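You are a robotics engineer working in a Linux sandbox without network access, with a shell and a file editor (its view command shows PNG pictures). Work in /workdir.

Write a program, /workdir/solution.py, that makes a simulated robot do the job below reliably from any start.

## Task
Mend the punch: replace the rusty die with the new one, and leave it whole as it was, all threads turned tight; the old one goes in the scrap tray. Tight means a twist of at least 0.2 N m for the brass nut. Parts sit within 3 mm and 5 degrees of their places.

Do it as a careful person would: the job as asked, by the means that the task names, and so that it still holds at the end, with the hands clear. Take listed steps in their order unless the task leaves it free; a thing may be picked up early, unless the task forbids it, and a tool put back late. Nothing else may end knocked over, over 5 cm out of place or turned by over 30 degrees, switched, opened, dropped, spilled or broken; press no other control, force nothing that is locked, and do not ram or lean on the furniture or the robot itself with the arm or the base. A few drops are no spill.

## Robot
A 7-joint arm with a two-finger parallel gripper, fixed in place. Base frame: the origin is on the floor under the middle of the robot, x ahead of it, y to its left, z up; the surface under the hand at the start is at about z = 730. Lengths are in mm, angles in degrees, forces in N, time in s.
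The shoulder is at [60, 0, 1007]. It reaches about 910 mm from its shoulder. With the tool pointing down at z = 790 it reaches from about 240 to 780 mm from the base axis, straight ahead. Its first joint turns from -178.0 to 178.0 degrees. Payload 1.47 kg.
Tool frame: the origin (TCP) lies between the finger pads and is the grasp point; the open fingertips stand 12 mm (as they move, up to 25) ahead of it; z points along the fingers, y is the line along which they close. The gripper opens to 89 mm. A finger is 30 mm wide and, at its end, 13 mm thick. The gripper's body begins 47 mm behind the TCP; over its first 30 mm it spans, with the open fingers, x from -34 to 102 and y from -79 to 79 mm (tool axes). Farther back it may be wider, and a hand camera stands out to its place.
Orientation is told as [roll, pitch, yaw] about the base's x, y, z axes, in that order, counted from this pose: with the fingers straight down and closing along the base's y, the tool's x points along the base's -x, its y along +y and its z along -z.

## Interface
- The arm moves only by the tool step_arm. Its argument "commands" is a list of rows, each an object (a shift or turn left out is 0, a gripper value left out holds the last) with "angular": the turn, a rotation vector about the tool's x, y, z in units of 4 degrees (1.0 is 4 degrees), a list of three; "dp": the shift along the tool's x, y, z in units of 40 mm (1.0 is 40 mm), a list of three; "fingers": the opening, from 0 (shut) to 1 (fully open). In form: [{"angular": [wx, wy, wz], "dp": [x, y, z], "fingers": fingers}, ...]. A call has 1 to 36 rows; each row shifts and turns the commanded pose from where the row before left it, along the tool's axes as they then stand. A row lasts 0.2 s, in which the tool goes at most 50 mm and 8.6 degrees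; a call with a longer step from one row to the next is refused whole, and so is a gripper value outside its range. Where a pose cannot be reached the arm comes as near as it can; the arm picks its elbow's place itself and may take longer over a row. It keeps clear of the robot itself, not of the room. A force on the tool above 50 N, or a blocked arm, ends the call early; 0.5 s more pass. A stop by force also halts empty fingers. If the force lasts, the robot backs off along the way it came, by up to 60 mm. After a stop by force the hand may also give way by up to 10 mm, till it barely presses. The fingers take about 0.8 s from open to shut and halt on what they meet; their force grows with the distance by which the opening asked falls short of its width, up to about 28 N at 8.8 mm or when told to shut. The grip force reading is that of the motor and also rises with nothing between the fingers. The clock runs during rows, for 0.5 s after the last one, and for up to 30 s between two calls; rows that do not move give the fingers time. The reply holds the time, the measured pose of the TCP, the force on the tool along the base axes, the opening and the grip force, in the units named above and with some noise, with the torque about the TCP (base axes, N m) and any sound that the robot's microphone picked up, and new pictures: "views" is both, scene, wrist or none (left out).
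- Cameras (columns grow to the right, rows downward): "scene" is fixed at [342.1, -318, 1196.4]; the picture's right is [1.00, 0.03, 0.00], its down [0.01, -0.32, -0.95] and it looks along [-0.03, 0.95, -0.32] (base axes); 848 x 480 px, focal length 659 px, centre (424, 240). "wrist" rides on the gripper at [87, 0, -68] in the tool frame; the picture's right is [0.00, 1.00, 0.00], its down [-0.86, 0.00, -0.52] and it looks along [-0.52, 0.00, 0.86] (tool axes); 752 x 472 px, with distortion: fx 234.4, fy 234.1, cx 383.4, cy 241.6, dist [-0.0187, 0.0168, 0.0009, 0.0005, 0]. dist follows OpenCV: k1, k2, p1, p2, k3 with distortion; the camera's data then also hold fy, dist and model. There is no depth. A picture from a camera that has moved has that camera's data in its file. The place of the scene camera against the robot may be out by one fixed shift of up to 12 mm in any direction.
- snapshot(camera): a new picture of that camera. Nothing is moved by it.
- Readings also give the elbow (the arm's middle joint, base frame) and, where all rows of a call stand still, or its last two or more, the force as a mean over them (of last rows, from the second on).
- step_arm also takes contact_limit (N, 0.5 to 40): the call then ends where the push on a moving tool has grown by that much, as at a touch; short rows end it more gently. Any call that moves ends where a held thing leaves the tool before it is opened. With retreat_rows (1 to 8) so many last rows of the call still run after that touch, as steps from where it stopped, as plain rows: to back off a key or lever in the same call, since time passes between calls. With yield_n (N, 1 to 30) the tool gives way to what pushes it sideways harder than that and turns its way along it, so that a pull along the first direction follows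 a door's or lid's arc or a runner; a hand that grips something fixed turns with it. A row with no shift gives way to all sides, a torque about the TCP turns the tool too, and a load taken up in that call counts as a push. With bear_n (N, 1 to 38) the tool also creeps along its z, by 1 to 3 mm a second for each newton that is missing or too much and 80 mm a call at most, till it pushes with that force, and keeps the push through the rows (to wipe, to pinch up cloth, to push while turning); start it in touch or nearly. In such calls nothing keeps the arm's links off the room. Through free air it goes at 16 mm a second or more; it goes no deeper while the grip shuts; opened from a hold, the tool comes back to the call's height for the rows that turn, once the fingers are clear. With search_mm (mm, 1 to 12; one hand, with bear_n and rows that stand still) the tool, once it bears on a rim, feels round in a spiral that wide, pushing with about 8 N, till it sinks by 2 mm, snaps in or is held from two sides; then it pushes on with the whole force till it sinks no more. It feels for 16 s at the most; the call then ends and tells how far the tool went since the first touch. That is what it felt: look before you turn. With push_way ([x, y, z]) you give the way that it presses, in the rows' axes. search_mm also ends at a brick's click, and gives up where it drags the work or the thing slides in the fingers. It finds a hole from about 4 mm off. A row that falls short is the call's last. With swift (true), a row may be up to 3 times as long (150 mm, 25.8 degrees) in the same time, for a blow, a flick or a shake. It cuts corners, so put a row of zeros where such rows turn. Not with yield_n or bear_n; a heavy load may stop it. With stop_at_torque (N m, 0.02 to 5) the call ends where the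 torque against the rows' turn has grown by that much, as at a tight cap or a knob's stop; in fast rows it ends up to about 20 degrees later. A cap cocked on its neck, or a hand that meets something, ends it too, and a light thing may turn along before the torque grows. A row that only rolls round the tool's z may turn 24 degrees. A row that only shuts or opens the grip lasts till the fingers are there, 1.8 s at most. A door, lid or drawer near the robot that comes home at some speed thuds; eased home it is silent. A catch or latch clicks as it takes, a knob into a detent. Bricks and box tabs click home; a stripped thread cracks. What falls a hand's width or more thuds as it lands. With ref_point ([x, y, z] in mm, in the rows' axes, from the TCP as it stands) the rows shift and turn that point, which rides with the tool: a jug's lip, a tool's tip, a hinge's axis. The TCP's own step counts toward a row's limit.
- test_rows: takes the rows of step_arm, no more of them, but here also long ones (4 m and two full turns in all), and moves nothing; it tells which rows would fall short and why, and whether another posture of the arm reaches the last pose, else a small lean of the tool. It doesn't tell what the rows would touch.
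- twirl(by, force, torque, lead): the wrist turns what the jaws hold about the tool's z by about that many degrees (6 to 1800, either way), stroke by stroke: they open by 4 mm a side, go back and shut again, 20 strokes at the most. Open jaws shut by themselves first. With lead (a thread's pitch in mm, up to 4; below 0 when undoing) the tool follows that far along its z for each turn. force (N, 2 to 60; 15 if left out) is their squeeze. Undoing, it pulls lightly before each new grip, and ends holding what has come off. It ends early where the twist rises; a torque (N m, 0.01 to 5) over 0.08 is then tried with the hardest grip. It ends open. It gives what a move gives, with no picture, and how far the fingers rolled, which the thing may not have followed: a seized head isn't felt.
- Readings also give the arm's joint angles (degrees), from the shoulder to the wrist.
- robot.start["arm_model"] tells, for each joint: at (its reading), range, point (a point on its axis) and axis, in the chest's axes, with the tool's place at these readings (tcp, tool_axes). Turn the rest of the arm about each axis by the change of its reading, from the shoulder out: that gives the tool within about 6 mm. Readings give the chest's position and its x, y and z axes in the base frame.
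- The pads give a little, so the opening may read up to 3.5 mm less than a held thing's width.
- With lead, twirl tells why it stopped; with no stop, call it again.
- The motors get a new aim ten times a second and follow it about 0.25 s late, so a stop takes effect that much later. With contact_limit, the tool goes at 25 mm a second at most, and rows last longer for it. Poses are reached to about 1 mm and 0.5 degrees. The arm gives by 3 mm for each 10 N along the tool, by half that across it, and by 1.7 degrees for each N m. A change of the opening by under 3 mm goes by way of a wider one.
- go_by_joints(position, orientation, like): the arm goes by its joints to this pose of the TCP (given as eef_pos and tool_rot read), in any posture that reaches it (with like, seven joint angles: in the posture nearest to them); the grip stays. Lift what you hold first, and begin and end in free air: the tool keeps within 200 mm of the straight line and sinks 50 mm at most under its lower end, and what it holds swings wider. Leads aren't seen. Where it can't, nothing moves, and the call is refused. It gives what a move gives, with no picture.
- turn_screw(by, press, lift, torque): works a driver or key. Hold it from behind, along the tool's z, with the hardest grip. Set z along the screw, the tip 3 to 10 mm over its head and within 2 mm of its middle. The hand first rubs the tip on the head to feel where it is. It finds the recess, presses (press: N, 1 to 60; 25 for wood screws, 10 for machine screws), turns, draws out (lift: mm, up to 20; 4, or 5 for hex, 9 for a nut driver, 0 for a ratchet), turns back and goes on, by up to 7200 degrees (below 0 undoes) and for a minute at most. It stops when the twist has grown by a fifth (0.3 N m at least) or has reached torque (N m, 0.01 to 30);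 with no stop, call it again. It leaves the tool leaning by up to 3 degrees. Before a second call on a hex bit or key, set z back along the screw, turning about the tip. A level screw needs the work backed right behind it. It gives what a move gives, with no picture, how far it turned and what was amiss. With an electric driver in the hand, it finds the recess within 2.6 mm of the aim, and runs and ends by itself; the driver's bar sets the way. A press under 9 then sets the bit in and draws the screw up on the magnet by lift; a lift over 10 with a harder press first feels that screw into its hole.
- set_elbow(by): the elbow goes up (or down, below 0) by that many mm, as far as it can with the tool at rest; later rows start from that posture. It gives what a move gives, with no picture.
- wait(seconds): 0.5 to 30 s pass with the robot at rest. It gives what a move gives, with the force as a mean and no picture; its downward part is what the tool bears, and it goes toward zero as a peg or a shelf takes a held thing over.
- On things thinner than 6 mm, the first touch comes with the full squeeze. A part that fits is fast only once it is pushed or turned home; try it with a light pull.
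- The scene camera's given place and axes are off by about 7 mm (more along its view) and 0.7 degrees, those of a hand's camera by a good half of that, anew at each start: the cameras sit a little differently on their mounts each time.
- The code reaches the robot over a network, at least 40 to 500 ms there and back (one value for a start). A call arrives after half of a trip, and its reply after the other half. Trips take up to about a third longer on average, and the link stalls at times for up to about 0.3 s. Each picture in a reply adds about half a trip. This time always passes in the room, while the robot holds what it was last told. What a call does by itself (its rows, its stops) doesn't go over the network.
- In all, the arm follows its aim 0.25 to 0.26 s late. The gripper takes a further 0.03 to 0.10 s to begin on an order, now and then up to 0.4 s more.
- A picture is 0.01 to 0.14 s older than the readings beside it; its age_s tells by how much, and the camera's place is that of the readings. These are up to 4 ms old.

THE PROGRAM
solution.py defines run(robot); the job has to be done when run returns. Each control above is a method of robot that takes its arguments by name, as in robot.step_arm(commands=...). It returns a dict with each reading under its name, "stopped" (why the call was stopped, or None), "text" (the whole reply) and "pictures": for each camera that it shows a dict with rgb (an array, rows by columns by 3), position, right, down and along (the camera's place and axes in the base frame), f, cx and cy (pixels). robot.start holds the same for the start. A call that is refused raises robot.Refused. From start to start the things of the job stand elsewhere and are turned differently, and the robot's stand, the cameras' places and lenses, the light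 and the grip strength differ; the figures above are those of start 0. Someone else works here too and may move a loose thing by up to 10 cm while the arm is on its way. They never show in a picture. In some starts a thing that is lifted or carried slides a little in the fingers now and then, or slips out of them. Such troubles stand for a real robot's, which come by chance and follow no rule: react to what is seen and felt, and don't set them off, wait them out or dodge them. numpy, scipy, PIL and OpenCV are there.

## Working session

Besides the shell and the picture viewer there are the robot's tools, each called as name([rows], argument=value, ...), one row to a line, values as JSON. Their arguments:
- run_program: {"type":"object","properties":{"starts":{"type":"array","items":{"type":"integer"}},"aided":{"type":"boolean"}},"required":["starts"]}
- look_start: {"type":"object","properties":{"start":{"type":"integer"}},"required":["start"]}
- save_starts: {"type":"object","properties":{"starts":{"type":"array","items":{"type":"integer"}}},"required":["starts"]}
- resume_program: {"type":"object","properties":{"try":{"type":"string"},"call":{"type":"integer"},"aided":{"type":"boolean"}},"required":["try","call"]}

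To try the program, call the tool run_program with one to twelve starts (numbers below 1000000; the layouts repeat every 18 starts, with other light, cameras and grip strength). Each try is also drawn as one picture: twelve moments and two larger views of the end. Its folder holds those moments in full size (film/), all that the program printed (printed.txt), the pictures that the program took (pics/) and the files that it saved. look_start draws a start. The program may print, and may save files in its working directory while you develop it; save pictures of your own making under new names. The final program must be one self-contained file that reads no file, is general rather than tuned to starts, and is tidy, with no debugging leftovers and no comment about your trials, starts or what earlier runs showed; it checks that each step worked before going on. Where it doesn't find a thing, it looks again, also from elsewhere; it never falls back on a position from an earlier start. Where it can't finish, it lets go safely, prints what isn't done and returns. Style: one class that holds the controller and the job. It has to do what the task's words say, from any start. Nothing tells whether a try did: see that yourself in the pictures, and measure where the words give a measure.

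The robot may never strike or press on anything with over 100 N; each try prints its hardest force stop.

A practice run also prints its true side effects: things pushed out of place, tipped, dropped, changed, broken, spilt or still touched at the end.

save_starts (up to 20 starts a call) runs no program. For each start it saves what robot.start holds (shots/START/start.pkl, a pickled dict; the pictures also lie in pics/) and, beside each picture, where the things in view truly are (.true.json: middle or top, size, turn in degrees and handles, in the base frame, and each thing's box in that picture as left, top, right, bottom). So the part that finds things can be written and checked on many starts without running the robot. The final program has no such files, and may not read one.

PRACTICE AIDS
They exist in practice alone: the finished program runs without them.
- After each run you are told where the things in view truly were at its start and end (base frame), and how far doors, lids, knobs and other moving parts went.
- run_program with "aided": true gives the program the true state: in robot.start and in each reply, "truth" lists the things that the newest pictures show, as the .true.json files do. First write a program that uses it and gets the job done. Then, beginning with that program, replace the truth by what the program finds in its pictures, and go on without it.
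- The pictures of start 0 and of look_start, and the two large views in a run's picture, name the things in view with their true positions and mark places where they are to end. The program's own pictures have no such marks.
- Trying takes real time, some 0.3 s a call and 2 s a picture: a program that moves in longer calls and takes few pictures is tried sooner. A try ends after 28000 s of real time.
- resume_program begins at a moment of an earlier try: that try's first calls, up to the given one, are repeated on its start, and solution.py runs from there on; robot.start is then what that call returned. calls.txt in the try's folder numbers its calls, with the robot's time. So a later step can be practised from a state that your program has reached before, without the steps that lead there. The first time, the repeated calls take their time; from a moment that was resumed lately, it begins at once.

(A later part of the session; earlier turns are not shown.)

```bash
cd /workdir && ls && wc -l p1.py p2.py dev.py && cat p1.py
```

```text
base.py
cal.pkl
cal0.pkl
col.pkl
dev.py
dr.py
ds.py
ed.py
exp.py
job1.py
jobcls.py
lg.py
log.txt
m1.py
m2.py
main.py
meas.py
mk.py
o1.txt
o2.txt
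old_brace_test.py
p1.py
p1_v028.py
p2.py
p2_v023.py
p2_v028.py
par0.pkl
pics
pl.py
runs
shots
sm.py
solution.py
start0
t1.py
t10.py
t11.py
t12.py
t13.py
t14.py
t15.py
t2.py
t3.py
t4.py
t5.py
t6.py
t7.py
t8.py
t9.py
tv.py
v
vw.py
  658 p1.py
  930 p2.py
   65 dev.py
 1653 total
"""Replace the rusty die of the punch with the new one.

Lengths are in mm, angles in degrees, forces in N; poses are 4 x 4 matrices. The "hand" frame
is the tool frame turned so that z points up: a level hand and the part that it holds have
the same axes, the fingers close along y and the camera rides on the -x side.
"""
from contextlib import suppress
from functools import lru_cache
from itertools import product
from types import SimpleNamespace as Record

import cv2
import numpy as np
from scipy import fft, ndimage
from scipy.spatial import ConvexHull
from scipy.spatial.transform import Rotation

# ---------------------------------------------------------------------------- geometry

UP = np.array([0.0, 0.0, 1.0])
FLIP = np.diag([-1.0, 1.0, -1.0, 1.0])  # between the hand frame and the tool frame
inv, norm = np.linalg.inv, np.linalg.norm


def pose(position=(0, 0, 0), turn=(0, 0, 0)):
    """The pose with this position and rotation vector."""
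    result = np.eye(4)
    result[:3, :3] = Rotation.from_rotvec(np.array(turn, float), degrees=True).as_matrix()
    result[:3, 3] = position
    return result


def level(x=0.0, y=0.0, z=0.0, yaw=0.0):
    return pose((x, y, z), UP * yaw)


def apply(frame, points):
    return np.asarray(points, float) @ frame[:3, :3].T + frame[:3, 3]


def lifted(frame, by):
    return level(z=by) @ frame


def wrap(angle):
    return (angle + 180) % 360 - 180


def lean_of(frame):
    """The shortest rotation that takes the vertical to the frame's z axis."""
    axis = np.cross(UP, frame[:3, 2])
    return axis * np.degrees(np.arctan2(norm(axis), frame[2, 2])) / max(norm(axis), 1e-9)


def yaw_of(frame):
    x, y = (pose(turn=-lean_of(frame)) @ frame)[:2, 0]
    return np.degrees(np.arctan2(y, x))


def rotation_of(frame):
    return Rotation.from_matrix(frame[:3, :3]).as_rotvec(degrees=True)


def gap(a, b):
    """The horizontal distance between two poses."""
    return norm(a[:2, 3] - b[:2, 3])


def upright(frame):
    return level(*frame[:3, 3], yaw_of(frame))


def at_height(xy, z):
    return np.concatenate([xy, np.broadcast_to(z, xy.shape[:-1])[..., None]], -1)


def grid(centre, cell, cells, z):
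    """A square of points around the centre; x grows along its rows."""
    steps = (np.arange(cells) - cells // 2) * cell
    return at_height(np.stack(np.meshgrid(steps, steps), -1) + centre[:2], z)


def box(a, b, x=0.0, y=0.0):
    return np.array([(a, b), (-a, b), (-a, -b), (a, -b)], float) + (x, y)


def disc(radius, x=0.0, y=0.0):
    angles = np.linspace(0, 2 * np.pi, int(np.clip(3 * radius, 14, 32)), endpoint=False)
    return radius * np.c_[np.cos(angles), np.sin(angles)] + (x, y)


def mirrored(tip, *corners):
    """An outline that is symmetric about x, from its tip on +x and its corners on +y."""
    return np.array([(tip, 0), *corners, *[(x, -y) for x, y in corners[::-1]]], float)


def walls(outline):
    """The outward normals of the sides of a convex, anticlockwise outline."""
    sides = np.roll(outline, -1, 0) - outline
    return np.c_[sides[:, 1], -sides[:, 0]] / norm(sides, axis=1)[:, None]


def inside(outline, xy, margin=0.0):
    """Which points lie in an outline that is grown by the margin."""
    normals = walls(outline)
    return (xy @ normals.T <= (outline * normals).sum(1) + margin).all(-1)


def shadow(points):
    """The convex outline around these points, seen from above."""
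    return points[ConvexHull(points[:, :2]).vertices, :2]


def rim(outline, corner=2.0, spacing=1.8):
    """Evenly spread points on an outline, short of its corners, and their outward normals."""
    points, normals = [], []
    for a, b, normal in zip(outline, np.roll(outline, -1, 0), walls(outline)):
        length = norm(b - a)
        skip = min(corner, length / 4)
        count = int(np.clip((length - 2 * skip) / spacing, 1, 40))
        steps = skip + (np.arange(count) + 0.5) / count * (length - 2 * skip)
        points.append(a + steps[:, None] * (b - a) / length)
        normals.append(np.tile(normal, (count, 1)))
    return np.vstack(points), np.vstack(normals)


def filling(outline, holes, spacing, margin=0.0):
    """Evenly spread points in an outline, that far from its sides and from the holes."""
    steps = [np.linspace(low, high, 2 * int((high - low) / spacing + 1) + 1)[1::2]
             for low, high in zip(outline.min(0), outline.max(0))]
    xy = np.stack(np.meshgrid(*steps), -1).reshape(-1, 2)
    keep = inside(outline, xy, -margin)
    for hole in holes:
        keep &= ~inside(hole, xy, margin)
    return xy[keep]


def solid(outline, bottom, top, *holes):
    return Record(outline=outline, bottom=bottom, top=top, holes=holes,
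                  corners=np.vstack([at_height(outline, bottom), at_height(outline, top)]))


def edge(outline, top, bottom=None, corner=2.0):
    """Lines to look for: the edges of a prism or, with no bottom, a figure on a face.

    Each row holds a point, the normals of the two faces that meet there, and the wall's height.
    """
    bottom = top if bottom is None else bottom
    xy, normals = rim(outline, corner)
    normals, sides = at_height(normals, 0), at_height(walls(outline), 0)
    groups = [(at_height(xy, z), np.tile(way * UP, (len(xy), 1)), normals, [top - bottom] * len(xy))
              for z, way in ((top, 1), (bottom, -1))]
    groups += [(at_height(outline, z), sides, np.roll(sides, 1, 0), [0] * len(outline))
               for z in np.arange(bottom + corner, top - corner, 2)]
    return np.vstack([np.column_stack(group) for group in groups])


def paint(colours, z, outline, *holes):
    """An area that shows one of these colours."""
    xy = filling(outline, holes, max(1.5, np.ptp(outline, axis=0).min() / 25), 1.5)
    return Record(colours=colours.split(), points=at_height(xy, z))


def skin(body, spacing):
    """Patches all over a solid: their middles, and their normals scaled by their areas."""
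    xy = filling(body.outline, body.holes, spacing)
    area = ConvexHull(body.outline).volume - sum(ConvexHull(hole).volume for hole in body.holes)
    points = [at_height(xy, z) for z in (body.top, body.bottom)]
    areas = [np.tile(way * UP * area / len(xy), (len(xy), 1)) for way in (1, -1)]
    xy, normals = rim(body.outline, 0, spacing)
    area = ConvexHull(body.outline).area * (body.top - body.bottom)
    for z in np.linspace(body.bottom, body.top, 5)[1::2]:
        points.append(at_height(xy, z))
        areas.append(at_height(normals, 0) * area / (2 * len(xy)))
    return np.vstack(points), np.vstack(areas)


def hull(solids):
    """Points on the corners of these solids, and all over their tops and undersides."""
    points = []
    for body in solids:
        xy = np.vstack([body.outline, rim(body.outline, 0, 7)[0], filling(body.outline, (), 12)])
        points += [at_height(xy, body.bottom), at_height(xy, body.top)]
    return np.vstack(points)


def hidden(solids, points, eye):
    """Which points the solids hide from the eye."""
    result, rays = np.zeros(len(points), bool), eye - points
    for body in solids:
        sides = walls(body.outline)
        normals = np.vstack([at_height(sides, 0), UP, -UP])
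        offsets = np.r_[(body.outline * sides).sum(1), body.top, -body.bottom] - 0.15
        rates = rays @ normals.T + 1e-9
        crossings = (offsets - points @ normals.T) / rates
        ends = np.where(rates < 0, crossings, 0).max(1), np.where(rates > 0, crossings, 1).min(1)
        hit = ends[0] < ends[1]
        for hole in body.holes:
            hit &= ~np.all([inside(hole, (points + end[:, None] * rays)[:, :2], 0.15) for end in ends], 0)
        result |= hit
    return result


def fingertip(opening):
    """How far the fingertips stand below the hand's origin."""
    return np.interp(opening, (0, 27, 36, 49, 67, 89), (24.6, 25, 24.7, 23, 19.6, 11.8))


def gripper(opening):
    """The solids of the gripper in the hand frame, a little too large."""
    tip, inner = -fingertip(opening), opening / 2 - 1
    solids = [solid(box(25, 80), 47, 52)]
    for side in (1, -1):
        solids.append(solid(box(17, 8.5, 0, side * (inner + 8.5)), tip - 2, tip + 24))
        solids.append(solid(box(22, 20, 0, side * (inner + 20)), tip + 24, 47))
    return solids


@lru_cache
def hand_hull(opening):
    """Points on the fingertips, and points on the rest of the hand, its camera and the wrist."""
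    tip, middle = -fingertip(opening), opening / 2 + 6.5
    tips = [solid(box(15, 6.5, 0, side * middle), tip, tip + 15) for side in (1, -1)]
    links = [solid(box(20, 14, 0, side * (middle + 9)), tip + 30, 25) for side in (1, -1)]
    body = [solid(box(68, 79, -34), 47, 77), solid(box(12, 40, -108), 75, 100),
            solid(disc(57), 88, 150), solid(disc(60), 200, 280)]
    return hull(tips), hull(links + body)


# ---------------------------------------------------------------------------- the parts
# Each part has its origin in the middle of its underside; the +x end of a tag is pointed.

POSTS = (-50.0, 50.0)
POST_HOLES = [disc(5.5, x) for x in POSTS]
DIE_TAG = mirrored(18.2, (16.2, 9.2), (11.2, 15.3), (-18, 11.6))
PAD_TAG = mirrored(19.4, (17.2, 9.7), (11.9, 16.3), (-19.5, 11.8))
ARROW = np.array([(-35.9, 0), (-22, -7.9), (-22, 7.9)])


def shape_of(solids, edges=(), marks=(), paints=(), colours='', shiny=False, face=0, turn=360,
             reversible=False, width=0, grip=0, slack=1.2):
    """A model: its solids, their edges, the figures on their faces and their painted areas.

    Its face is the height of its main outline, and a turn by so many degrees maps it onto itself
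    (0: any); a reversible part is the same upside down. The fingers close on its width, with the
    hand at the height of the grip. The slack is how many pixels its edges may be out.
    """
    lines = np.vstack([np.zeros((0, 10)), *edges, *marks])
    return Record(solids=solids, lines=lines, paints=paints, colours=colours.split(), shiny=shiny,
                  outer=np.arange(len(lines)) < sum(map(len, edges)), face=face, turn=turn,
                  reversible=reversible, width=width, grip=grip, slack=slack, hull=hull(solids),
                  middle=solids[0].corners.mean(0))


CHUTE = shape_of([solid(box(19, 10, 0, -42), 6, 22)], colours='brass')
PUNCH = shape_of(
    [solid(box(95, 50), 0, 6), solid(box(72, 36), 6, 22), solid(box(65, 26), 22, 66),
     solid(disc(15), 78, 88), *CHUTE.solids, *[solid(disc(13.1, x), 71, 80.5) for x in POSTS]],
    [edge(box(95, 50), 6, 0), *[edge(disc(13.1, x), 81, 71) for x in POSTS]],
    [edge(disc(4.1, x), 80.5) for x in POSTS],
    [paint('green', 6, box(95, 50), box(72, 60)), paint('red', 66, ARROW),
     *[paint('brass', 81, disc(13, x), disc(4, x)) for x in POSTS]],
    face=6)
BASE = shape_of(
    [solid(box(95, 50), 0, 12), solid(box(72, 36), 6, 22), solid(box(37, 32), 22, 30, box(21, 30)),
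     *[solid(disc(4, x), 22, 80) for x in POSTS]], colours='green steel')
NUT = shape_of(
    [solid(disc(13.1), 5, 15), solid(disc(8), 0, 5)],
    [edge(disc(13.1), 15, 5)], [edge(disc(4.15), 15), edge(disc(4.15), 0), edge(disc(8), 0)],
    [paint('brass', 15, disc(13.1), disc(4.2)), paint('brass', 5, disc(13.1), disc(8))],
    'brass', face=15, turn=0, width=26.4, grip=27.5)
HEAD = shape_of(
    [solid(box(64, 22), 11, 23), solid(box(18, 15), 0, 11), solid(disc(8), 23, 36),
     solid(disc(15), 36, 45)],
    [edge(box(64, 22), 23, 11)],
    [edge(ARROW, 23), edge(DIE_TAG, 0), *[edge(hole, z) for hole in POST_HOLES for z in (11, 23)]],
    [paint('steel', 23, box(64, 22), ARROW, *POST_HOLES), paint('red', 23, ARROW),
     paint('steel', 23, -ARROW), paint('steel', 11, box(64, 22), *POST_HOLES)],
    'steel', True, face=23, width=44, grip=36)
PAD = shape_of(
    [solid(box(64, 25), 0, 14, PAD_TAG)],
    [edge(box(64, 25), 14, 0)], [edge(outline, 14) for outline in (PAD_TAG, *POST_HOLES)],
    [paint('red', 14, box(64, 25), PAD_TAG, *POST_HOLES)],
    'red', face=14, reversible=True, width=50, grip=25.5)
NEW_DIE, RUSTY_DIE = (shape_of(
    [solid(box(30, 25), 0, 18, DIE_TAG)],
    [edge(box(30, 25), 18, 0)], [edge(DIE_TAG, 18, corner=1)],
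    [paint(colours, 18, box(30, 25), DIE_TAG)],
    colours, shiny, face=18, reversible=True, width=50, grip=27)
    for colours, shiny in (('steel wood', True), ('rust', False)))
TRAY = shape_of(
    [solid(box(64.3, 54.3), 0, 30, box(60, 50)), solid(box(60, 50), 0, 4)],
    [edge(box(64.3, 54.3), 30, 0, corner=15)], [],
    [paint('blue', 30, box(64, 54), box(45, 35))],
    'blue', face=30, turn=180, slack=2.5)

# ---------------------------------------------------------------------------- vision


PLAIN_LIGHT = Record(warm=0.0, yellow=0.0, blue=135.0)


def light_on(bench):
    """The colour cast, and the level of blue, that these pixels of the bench show."""
    unclipped = np.log(bench[bench.max(1) < 250] + 4)
    if len(unclipped) < 30:
        return Record(warm=0.0, yellow=0.0, blue=np.median(bench[:, 2]))
    warm, yellow = np.median(-np.diff(unclipped), 0) - (0.145, 0.235)
    return Record(warm=warm, yellow=yellow, blue=np.median(bench[:, 2]))


def colour_masks(rgb, light):
    """Which pixels may have which colour, judged by ratios that shade and exposure leave alone."""
    red, green, blue = cv2.split(cv2.blur(rgb, (3, 3)))
    warm = np.log((red + 4) / (green + 4)) - light.warm
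    yellow = np.log((green + 4) / (blue + 4)) - light.yellow
    glare = green > 248  # clipped, and so yellower than it looks
    return {'red': warm > 0.6, 'blue': yellow < -0.25,
            'green': (warm < -0.06) & (yellow > 0.02) & (green < 160),
            'brass': (abs(warm - 0.2) < 0.3) & ((yellow > 0.55) | glare & (blue < 205)),
            'wood': ((warm > 0.07) | (red > 248)) & (warm < 0.25) & (yellow < 0.42) & (green > 45)
            & ((yellow > 0.15) | glare & (blue < min(1.4 * light.blue, 251))),
            'rust': (warm > 0.27) & (warm < 0.9) & (yellow > 0.1) & (yellow < 0.7),
            'steel': (abs(warm) < 0.13) & (abs(yellow + 0.02) < 0.17) & (green > 36)}


def make_view(picture, light, cover=()):
    """A picture with its camera. The cover lists solids that may block the view, with their pose."""
    camera = pose(picture['position'])
    camera[:3, :3] = np.array([picture['right'], picture['down'], picture['along']]).T
    rgb = np.asarray(picture['rgb'], np.float32)
    return Record(rgb=rgb, masks=colour_masks(rgb, light), camera=camera, mount=np.eye(4),
                  cover=list(cover), dist=picture.get('dist', np.zeros(5)),
                  focal=np.array([picture['f'], picture.get('fy', picture['f'])]),
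< truncated lines 392-418 >


def in_sight(view, points, cover=()):
    """Which points are in the picture and not behind its cover, nor behind this further cover."""
    pixels = project(view, points)
    seen = ((pixels > 4) & (pixels < np.array(view.rgb.shape[1::-1]) - 5)).all(-1)
    for solids, place in (*view.cover, *cover):
        local = inv(place)
        seen[seen] = ~hidden(solids, apply(local, points[seen]), apply(local, eye_of(view)))
    return seen


def visible(view, shape, place, points):
    return in_sight(view, apply(place, points), [(shape.solids, place)])


def visible_edges(view, shape, place):
    """The shape's edge points that this view shows clearly, and their directions.

    A matt part is seen by its silhouette. A shiny one is seen by the faces that look up,
    for its other faces mirror the bench.
    """
    points, first, second, wall = np.split(shape.lines, (3, 6, 9), axis=1)
    rays = apply(inv(place), eye_of(view)) - points
    facing = np.array([(rays * normals).sum(1) for normals in (first, second)])
    keep = (facing[0] > 0) != (facing[1] > 0)
    if shape.shiny:
        bright = (facing > 0) & (np.array([first, second]) @ place[2, :3] > 0.5)
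        side = facing[1] * wall[:, 0] * view.focal[0] / (rays ** 2).sum(1)
        apart = (side < 0.7) | (side > 3)  # two close edges blur into one
        keep = np.where(shape.outer, bright[0] & apart | bright[1], keep)
    keep[keep] = visible(view, shape, place, points[keep])
    tangents = np.cross(first[keep], second[keep])
    return points[keep], tangents / norm(tangents, axis=1, keepdims=True)


def face_lines(shape):
    """The edge points of the shape's main face, and their outward normals."""
    lines = shape.lines[(shape.lines[:, 2] == shape.face) & (shape.lines[:, 5] > 0)]
    return lines[:, :2], lines[:, 6:8]


def nearest_edges(view, points, tangents, reach):
    """Search across each projected point: the edge's pixel, its normal and its contrast."""
    pixels = project(view, points)
    along = project(view, points + 0.1 * tangents) - pixels
    along /= np.maximum(norm(along, axis=1, keepdims=True), 1e-9)
    across = along[:, ::-1] * (1, -1)
    steps = np.arange(-reach - 1, reach + 1.01, 0.5)
    line = pixels[:, None] + across[:, None] * steps[:, None]
    profile = sum(sample(view.rgb, line + along[:, None] * shift) for shift in (-1, 0, 1)) / 3
    slope = norm(profile[:, 2:] - profile[:, :-2], axis=2)
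    before, here, after, steps = slope[:, :-2], slope[:, 1:-1], slope[:, 2:], steps[2:-2]
    peaks = here * (here >= before) * (here >= after)
    best = np.arange(len(points)), (np.sqrt(peaks) * np.exp(-(steps / reach) ** 2)).argmax(1)
    bend = np.minimum(before[best] - 2 * here[best] + after[best], -1e-6)
    offset = steps[best[1]] + np.clip(0.25 * (before[best] - after[best]) / bend, -0.5, 0.5)
    return pixels + across * offset[:, None], across, peaks[best]


def paint_match(views, shape, place):
    """The share of the right colour in the shape's worst matching area."""
    shares = []
    for area in shape.paints:
        if 'steel' in area.colours and abs(place[2, 2]) < 0.7:
            continue  # a steep face mirrors what lies around it
        hits = []
        for view in views:
            points = area.points[visible(view, shape, place, area.points)]
            columns, rows = project(view, apply(place, points)).round().astype(int).T
            hits.extend(np.any([view.masks[name][rows, columns] for name in area.colours], 0))
        if len(hits) > 0.2 * len(area.points):
            shares.append(np.mean(hits))
    return min(shares, default=0.5 * shape.shiny)


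FLAT = (5, 5, 0, 0, 0, 5)  # how far a fit may move a part: shifts, then turns, in its own axes
LOOSE = (5, 5, 4, 5, 8, 5)
FREE = (6, 6, 6, 12, 12, 12)
RIGID = (0, 0, 0, 0, 0, 0)
ZOOM = (0, 0, 8, 0, 0, 0)  # the same for the camera on its mount
MOUNT = (4, 4, 6, 0.4, 0.4, 0.4)


def match_edges(view, shape, place, reach):
    """Pair the shape's edge points with the edges that the picture shows near them."""
    points, tangents = visible_edges(view, shape, place)
    if len(points) < 15:
        return []
    pixels, normals, contrast = nearest_edges(view, apply(place, points),
                                              tangents @ place[:3, :3].T, reach)
    return [Record(view=view, points=points, pixels=pixels, normals=normals,
                   weights=np.clip(contrast / 8 - 0.5, 0, 1))]


def fit(views, shape, place, freedom=FLAT, mount_freedom=RIGID, reaches=(12, 7, 4, 2.5, 2), pairs=()):
    """Move the shape, and the camera on its mount if allowed, onto the edges in the views.

    Pairs from earlier fits, if given, stand in for the first search.
    """
    spread = np.array([*freedom, *mount_freedom], float)
    spread[5] *= shape.turn > 0
    free, change = np.flatnonzero(spread), np.zeros(12)
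    prior, first_place, first_mount = 1 / spread[free] ** 2, place, views[0].mount

    def state(x):
        return first_place @ pose(x[:3], x[3:6]), first_mount @ pose(x[6:9], x[9:])

    def errors(x):
        trial, mount = state(x)
        return np.concatenate([((project(pair.view, apply(trial, pair.points), mount) - pair.pixels)
                                * pair.normals).sum(1) for pair in pairs])

    for turn, reach in enumerate(reaches):
        if turn or not pairs:
            pairs = [pair for view in views for pair in match_edges(view, shape, place, reach)]
        if not pairs:
            return Record(place=place, mount=first_mount, score=0.0, pairs=[])
        contrast = np.concatenate([pair.weights for pair in pairs])
        slopes = (np.array([errors(change + 0.01 * np.eye(12)[k]) for k in free])
                  - errors(change)) / 0.01
        for _ in range(5):
            error = errors(change)
            weighted = slopes * contrast / (1 + (4 * error / reach) ** 2)
            change[free] -= np.linalg.solve(weighted @ slopes.T + np.diag(prior),
                                            weighted @ error + prior * change[free])
        place, mount = state(change)
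        views = [altered(view, mount=mount) for view in views]
    support = np.mean(contrast * np.exp(-(errors(change) / shape.slack) ** 2))
    seen = len(contrast) / len(face_lines(shape)[0])
    score = support * min(1.0, seen / 0.45) * min(1.0, paint_match(views, shape, place) / 0.6)
    return Record(place=place, mount=mount, score=score, pairs=pairs)


def best_fit(view, shape, places, *freedoms):
    """The best of the fits from these first guesses, each also tried turned to its near match."""
    turns = {0, shape.turn / 2}
    fits = [fit([view], shape, place @ level(yaw=turn), *freedoms)
            for place in places for turn in turns]
    return max(fits, key=lambda found: found.score, default=Record(place=None, score=0.0))


def scan(view, shape, centre, radius, floor, count=4):
    """Likely places for the shape standing at this height, found in a top view of the area."""
    size = np.abs(shape.solids[0].outline).max()
    cell = np.clip(size / 25, 1.2, 3.0)
    cells = fft.next_fast_len(int(2 * (radius + size) / cell))
    ground = grid(centre, cell, cells, floor + shape.face)
    pixels = project(view, ground)
    top = sample(cv2.GaussianBlur(view.rgb, (0, 0), 0.8), pixels)
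    gradient = (cv2.Sobel(top, -1, 1, 0) + 1j * cv2.Sobel(top, -1, 0, 1)) / 8
    lines = (gradient ** 2).sum(-1)  # squared, so that an edge's sign does not count
    lines = ndimage.gaussian_filter(lines / (np.abs(lines) + 40), 0.7)
    area = shape.paints[0]
    colour = sample(np.any([view.masks[name] for name in area.colours], 0), pixels)
    spectra = [fft.fft2(image.astype(np.complex64)) for image in (lines, colour)]
    xy, normals = (array @ (1, 1j) for array in face_lines(shape))

    def correlate(spectrum, points, values):
        stencil = np.zeros((cells, cells), np.complex64)
        index = np.round(points / cell)
        np.add.at(stencil, (index.imag.astype(int), index.real.astype(int)), values / len(points))
        return fft.ifft2(spectrum * fft.fft2(stencil).conj()).real

    best, yaws = np.zeros((cells, cells)), np.zeros((cells, cells))
    for yaw in np.arange(0, 180 if shape.turn else 1, 5.0):
        turn = np.exp(1j * np.radians(yaw))
        score = correlate(spectra[0], xy * turn, (normals * turn) ** 2)
        score *= np.clip(correlate(spectra[1], area.points[:, :2] @ (1, 1j) * turn, 1) / 0.6, 0, 1)
        yaws[score > best], best = yaw, np.maximum(best, score)
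    best[norm((ground - centre)[..., :2], axis=-1) > radius] = 0
    peaks = np.argwhere((best == ndimage.maximum_filter(best, int(size / cell))) & (best > 0.12))
    peaks = sorted(map(tuple, peaks), key=lambda peak: -best[peak])[:count]
    return [level(*ground[peak][:2], floor, yaws[peak]) for peak in peaks]


def resting_fit(view, shape, places):
    """Fit the shape at the height and tilt of the guesses, unless the picture clearly differs."""
    flat = best_fit(view, shape, places)
    if not flat.score:
        return flat
    loose = fit([view], shape, flat.place, LOOSE, reaches=(7, 4, 2.5, 2))
    return loose if loose.score > flat.score + 0.07 else flat


def bench_around(view, shape, place):
    """The share of bare bench in a ring around a part."""
    xy, normals = rim(shape.solids[0].outline)
    ring = at_height(xy + 14 * normals, 0)
    ring = apply(place, ring[visible(view, shape, place, ring)])
    return sample(view.masks['wood'], project(view, ring[None])).mean() if len(ring) else 0.0



def ground_point(eye, points, floor):
    """Where the eye sees these points against a floor at this height."""
    rays = points - eye
    return eye[:2] + rays[..., :2] * (floor - eye[2]) / np.minimum(rays[..., 2:], -10)


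def colour_chart(view, shape, ground, wanted, things):
    """How far the view speaks for or against the shape covering each point of a ground grid.

    Nothing speaks for it outside the wanted points, and little where a known thing looks alike.
    """
    eye, pixels = eye_of(view), project(view, ground)
    corner, cell = ground[0, 0], ground[1, 1, 0] - ground[0, 0, 0]
    votes = sample(np.where(view.masks[shape.colours[0]], ~view.masks['wood'], -1), pixels)
    for thing in things:
        covered = np.zeros(votes.shape, np.uint8)
        for body in thing.shape.solids:
            xy = ground_point(eye, apply(thing.place, body.corners), corner[2]) - corner[:2]
            cv2.fillConvexPoly(covered, (shadow(xy) / cell).round().astype(np.int32), 1)
        covered = ndimage.binary_dilation(covered)
        alike = shape.colours[0] in thing.shape.colours
        votes[covered] = np.clip(votes[covered], -0.4, 0.1 if alike else 1)
    votes = np.where(wanted, votes, np.minimum(votes, 0)) * in_sight(view, ground)
    return Record(votes=cv2.GaussianBlur(votes, (0, 0), 0.8), cell=np.float32(cell),
                  corner=np.float32(corner), eye=np.float32(eye))


def votes_at(chart, points):
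    xy = ground_point(chart.eye, np.float32(points), chart.corner[2]) - chart.corner[:2]
    return sample(chart.votes, xy / chart.cell)


def colour_blobs(charts, centre, radius, count=4):
    """Clouds of points for which several charts vote, the strongest first."""
    steps = np.arange(-radius, radius, 4.0)
    heights = charts[0].corner[2] + np.arange(4, 132, 4)
    points = np.stack(np.meshgrid(centre[0] + steps, centre[1] + steps, heights), -1)
    votes = sum(votes_at(chart, points.reshape(len(steps), -1, 3)) for chart in charts)
    votes = ndimage.gaussian_filter(votes.reshape(points.shape[:3]), 0.7)
    blobs = []
    while len(blobs) < count and votes.max() > 1.2:
        near = norm(points - points.reshape(-1, 3)[votes.argmax()], axis=-1) < 70
        blobs.append(points[near & (votes > 0.7 * votes.max())])
        votes[near] = 0
    return blobs


def rate_poses(charts, shape, patches, middles, turns):
    """The votes that the shape's main solid collects with its middle and its turn as given."""
    points, areas = patches
    axes = turns.as_matrix().transpose(0, 2, 1)
    spots, normals = middles[:, None] + (points - shape.middle) @ axes, areas @ axes
    total = 0
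    for chart in charts:
        sight = (chart.eye - middles) / norm(chart.eye - middles, axis=1, keepdims=True)
        shown = np.maximum(normals @ sight[..., None], 0)[..., 0]
        if shape.shiny:
            mirrored_rise = 2 * shown * normals[..., 2] / (areas ** 2).sum(1) - sight[:, 2:]
            shown *= np.clip(0.5 + 2 * mirrored_rise, 0, 1)
        total += (shown * votes_at(chart, spots)).sum(1)
    sunk = np.maximum(charts[0].corner[2] - 1 - spots[..., 2].min(1), 0)
    return total - sunk * 0.1 * np.abs(total)


def likely_poses(charts, shape, blob, count=3):
    """Different poses, of any tilt, in which the shape fills a blob best; a random search."""
    random, number = np.random.default_rng(0), 4000
    body = shape.solids[0]
    patches = skin(body, np.clip(np.ptp(body.outline) / 8, 4, 8))
    resting = Rotation.from_rotvec(random.uniform(0, 2 * np.pi, (number, 1)) * UP)
    resting *= Rotation.create_group('O')[random.integers(24, size=number)]
    turns = Rotation.concatenate([resting, Rotation.from_quat(random.normal(size=(number, 4)))])
    middles = random.choice(blob, len(turns))
    middles -= turns.apply(random.choice(patches[0], len(turns)) - shape.middle)
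    rating = rate_poses(charts, shape, patches, middles, turns)
    for keep, rounds, spread in ((400, 20, 1), (150, 30, 0.7), (80, 40, 0.4), (40, 40, 0.2)):
        best = np.argsort(-rating)[:keep]
        middles, turns, rating = middles[best], turns[best], rating[best]
        for _ in range(rounds):
            steps = random.normal(size=(keep, 6)) * (random.random((keep, 6)) < 0.5) * spread
            trial = middles + 6 * steps[:, :3], Rotation.from_rotvec(steps[:, 3:] / 4) * turns
            new = rate_poses(charts, shape, patches, *trial)
            gain = new > rating
            middles[gain], turns[gain], rating[gain] = trial[0][gain], trial[1][gain], new[gain]
    poses = []
    for k in np.argsort(-rating):
        found = pose(middles[k], turns[k].as_rotvec(degrees=True))
        if all(gap(found, other) > 6 or abs(found[:3, 2] @ other[:3, 2]) < 0.96 for other in poses):
            poses.append(found)
    return [found @ pose(-shape.middle) for found in poses[:count]]


def fit_any_way(views, shape, places, floor):
    """The best of the fits from these guesses, each also tried turned round and upside down."""
    best = Record(place=None, score=0.0)
    for place, flip, yaw in product(places, (0, 180), range(0, max(shape.turn, 1), 90)):
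        guess = place @ pose(shape.middle, (flip, 0, 0)) @ level(yaw=yaw) @ pose(-shape.middle)
        found = fit(views, shape, guess, FREE, reaches=(9, 5, 3, 2))
        found.score -= 0.05 * max(floor - 2 - apply(found.place, shape.hull)[:, 2].min(), 0)
        best = max(best, found, key=lambda match: match.score)
    return best
```

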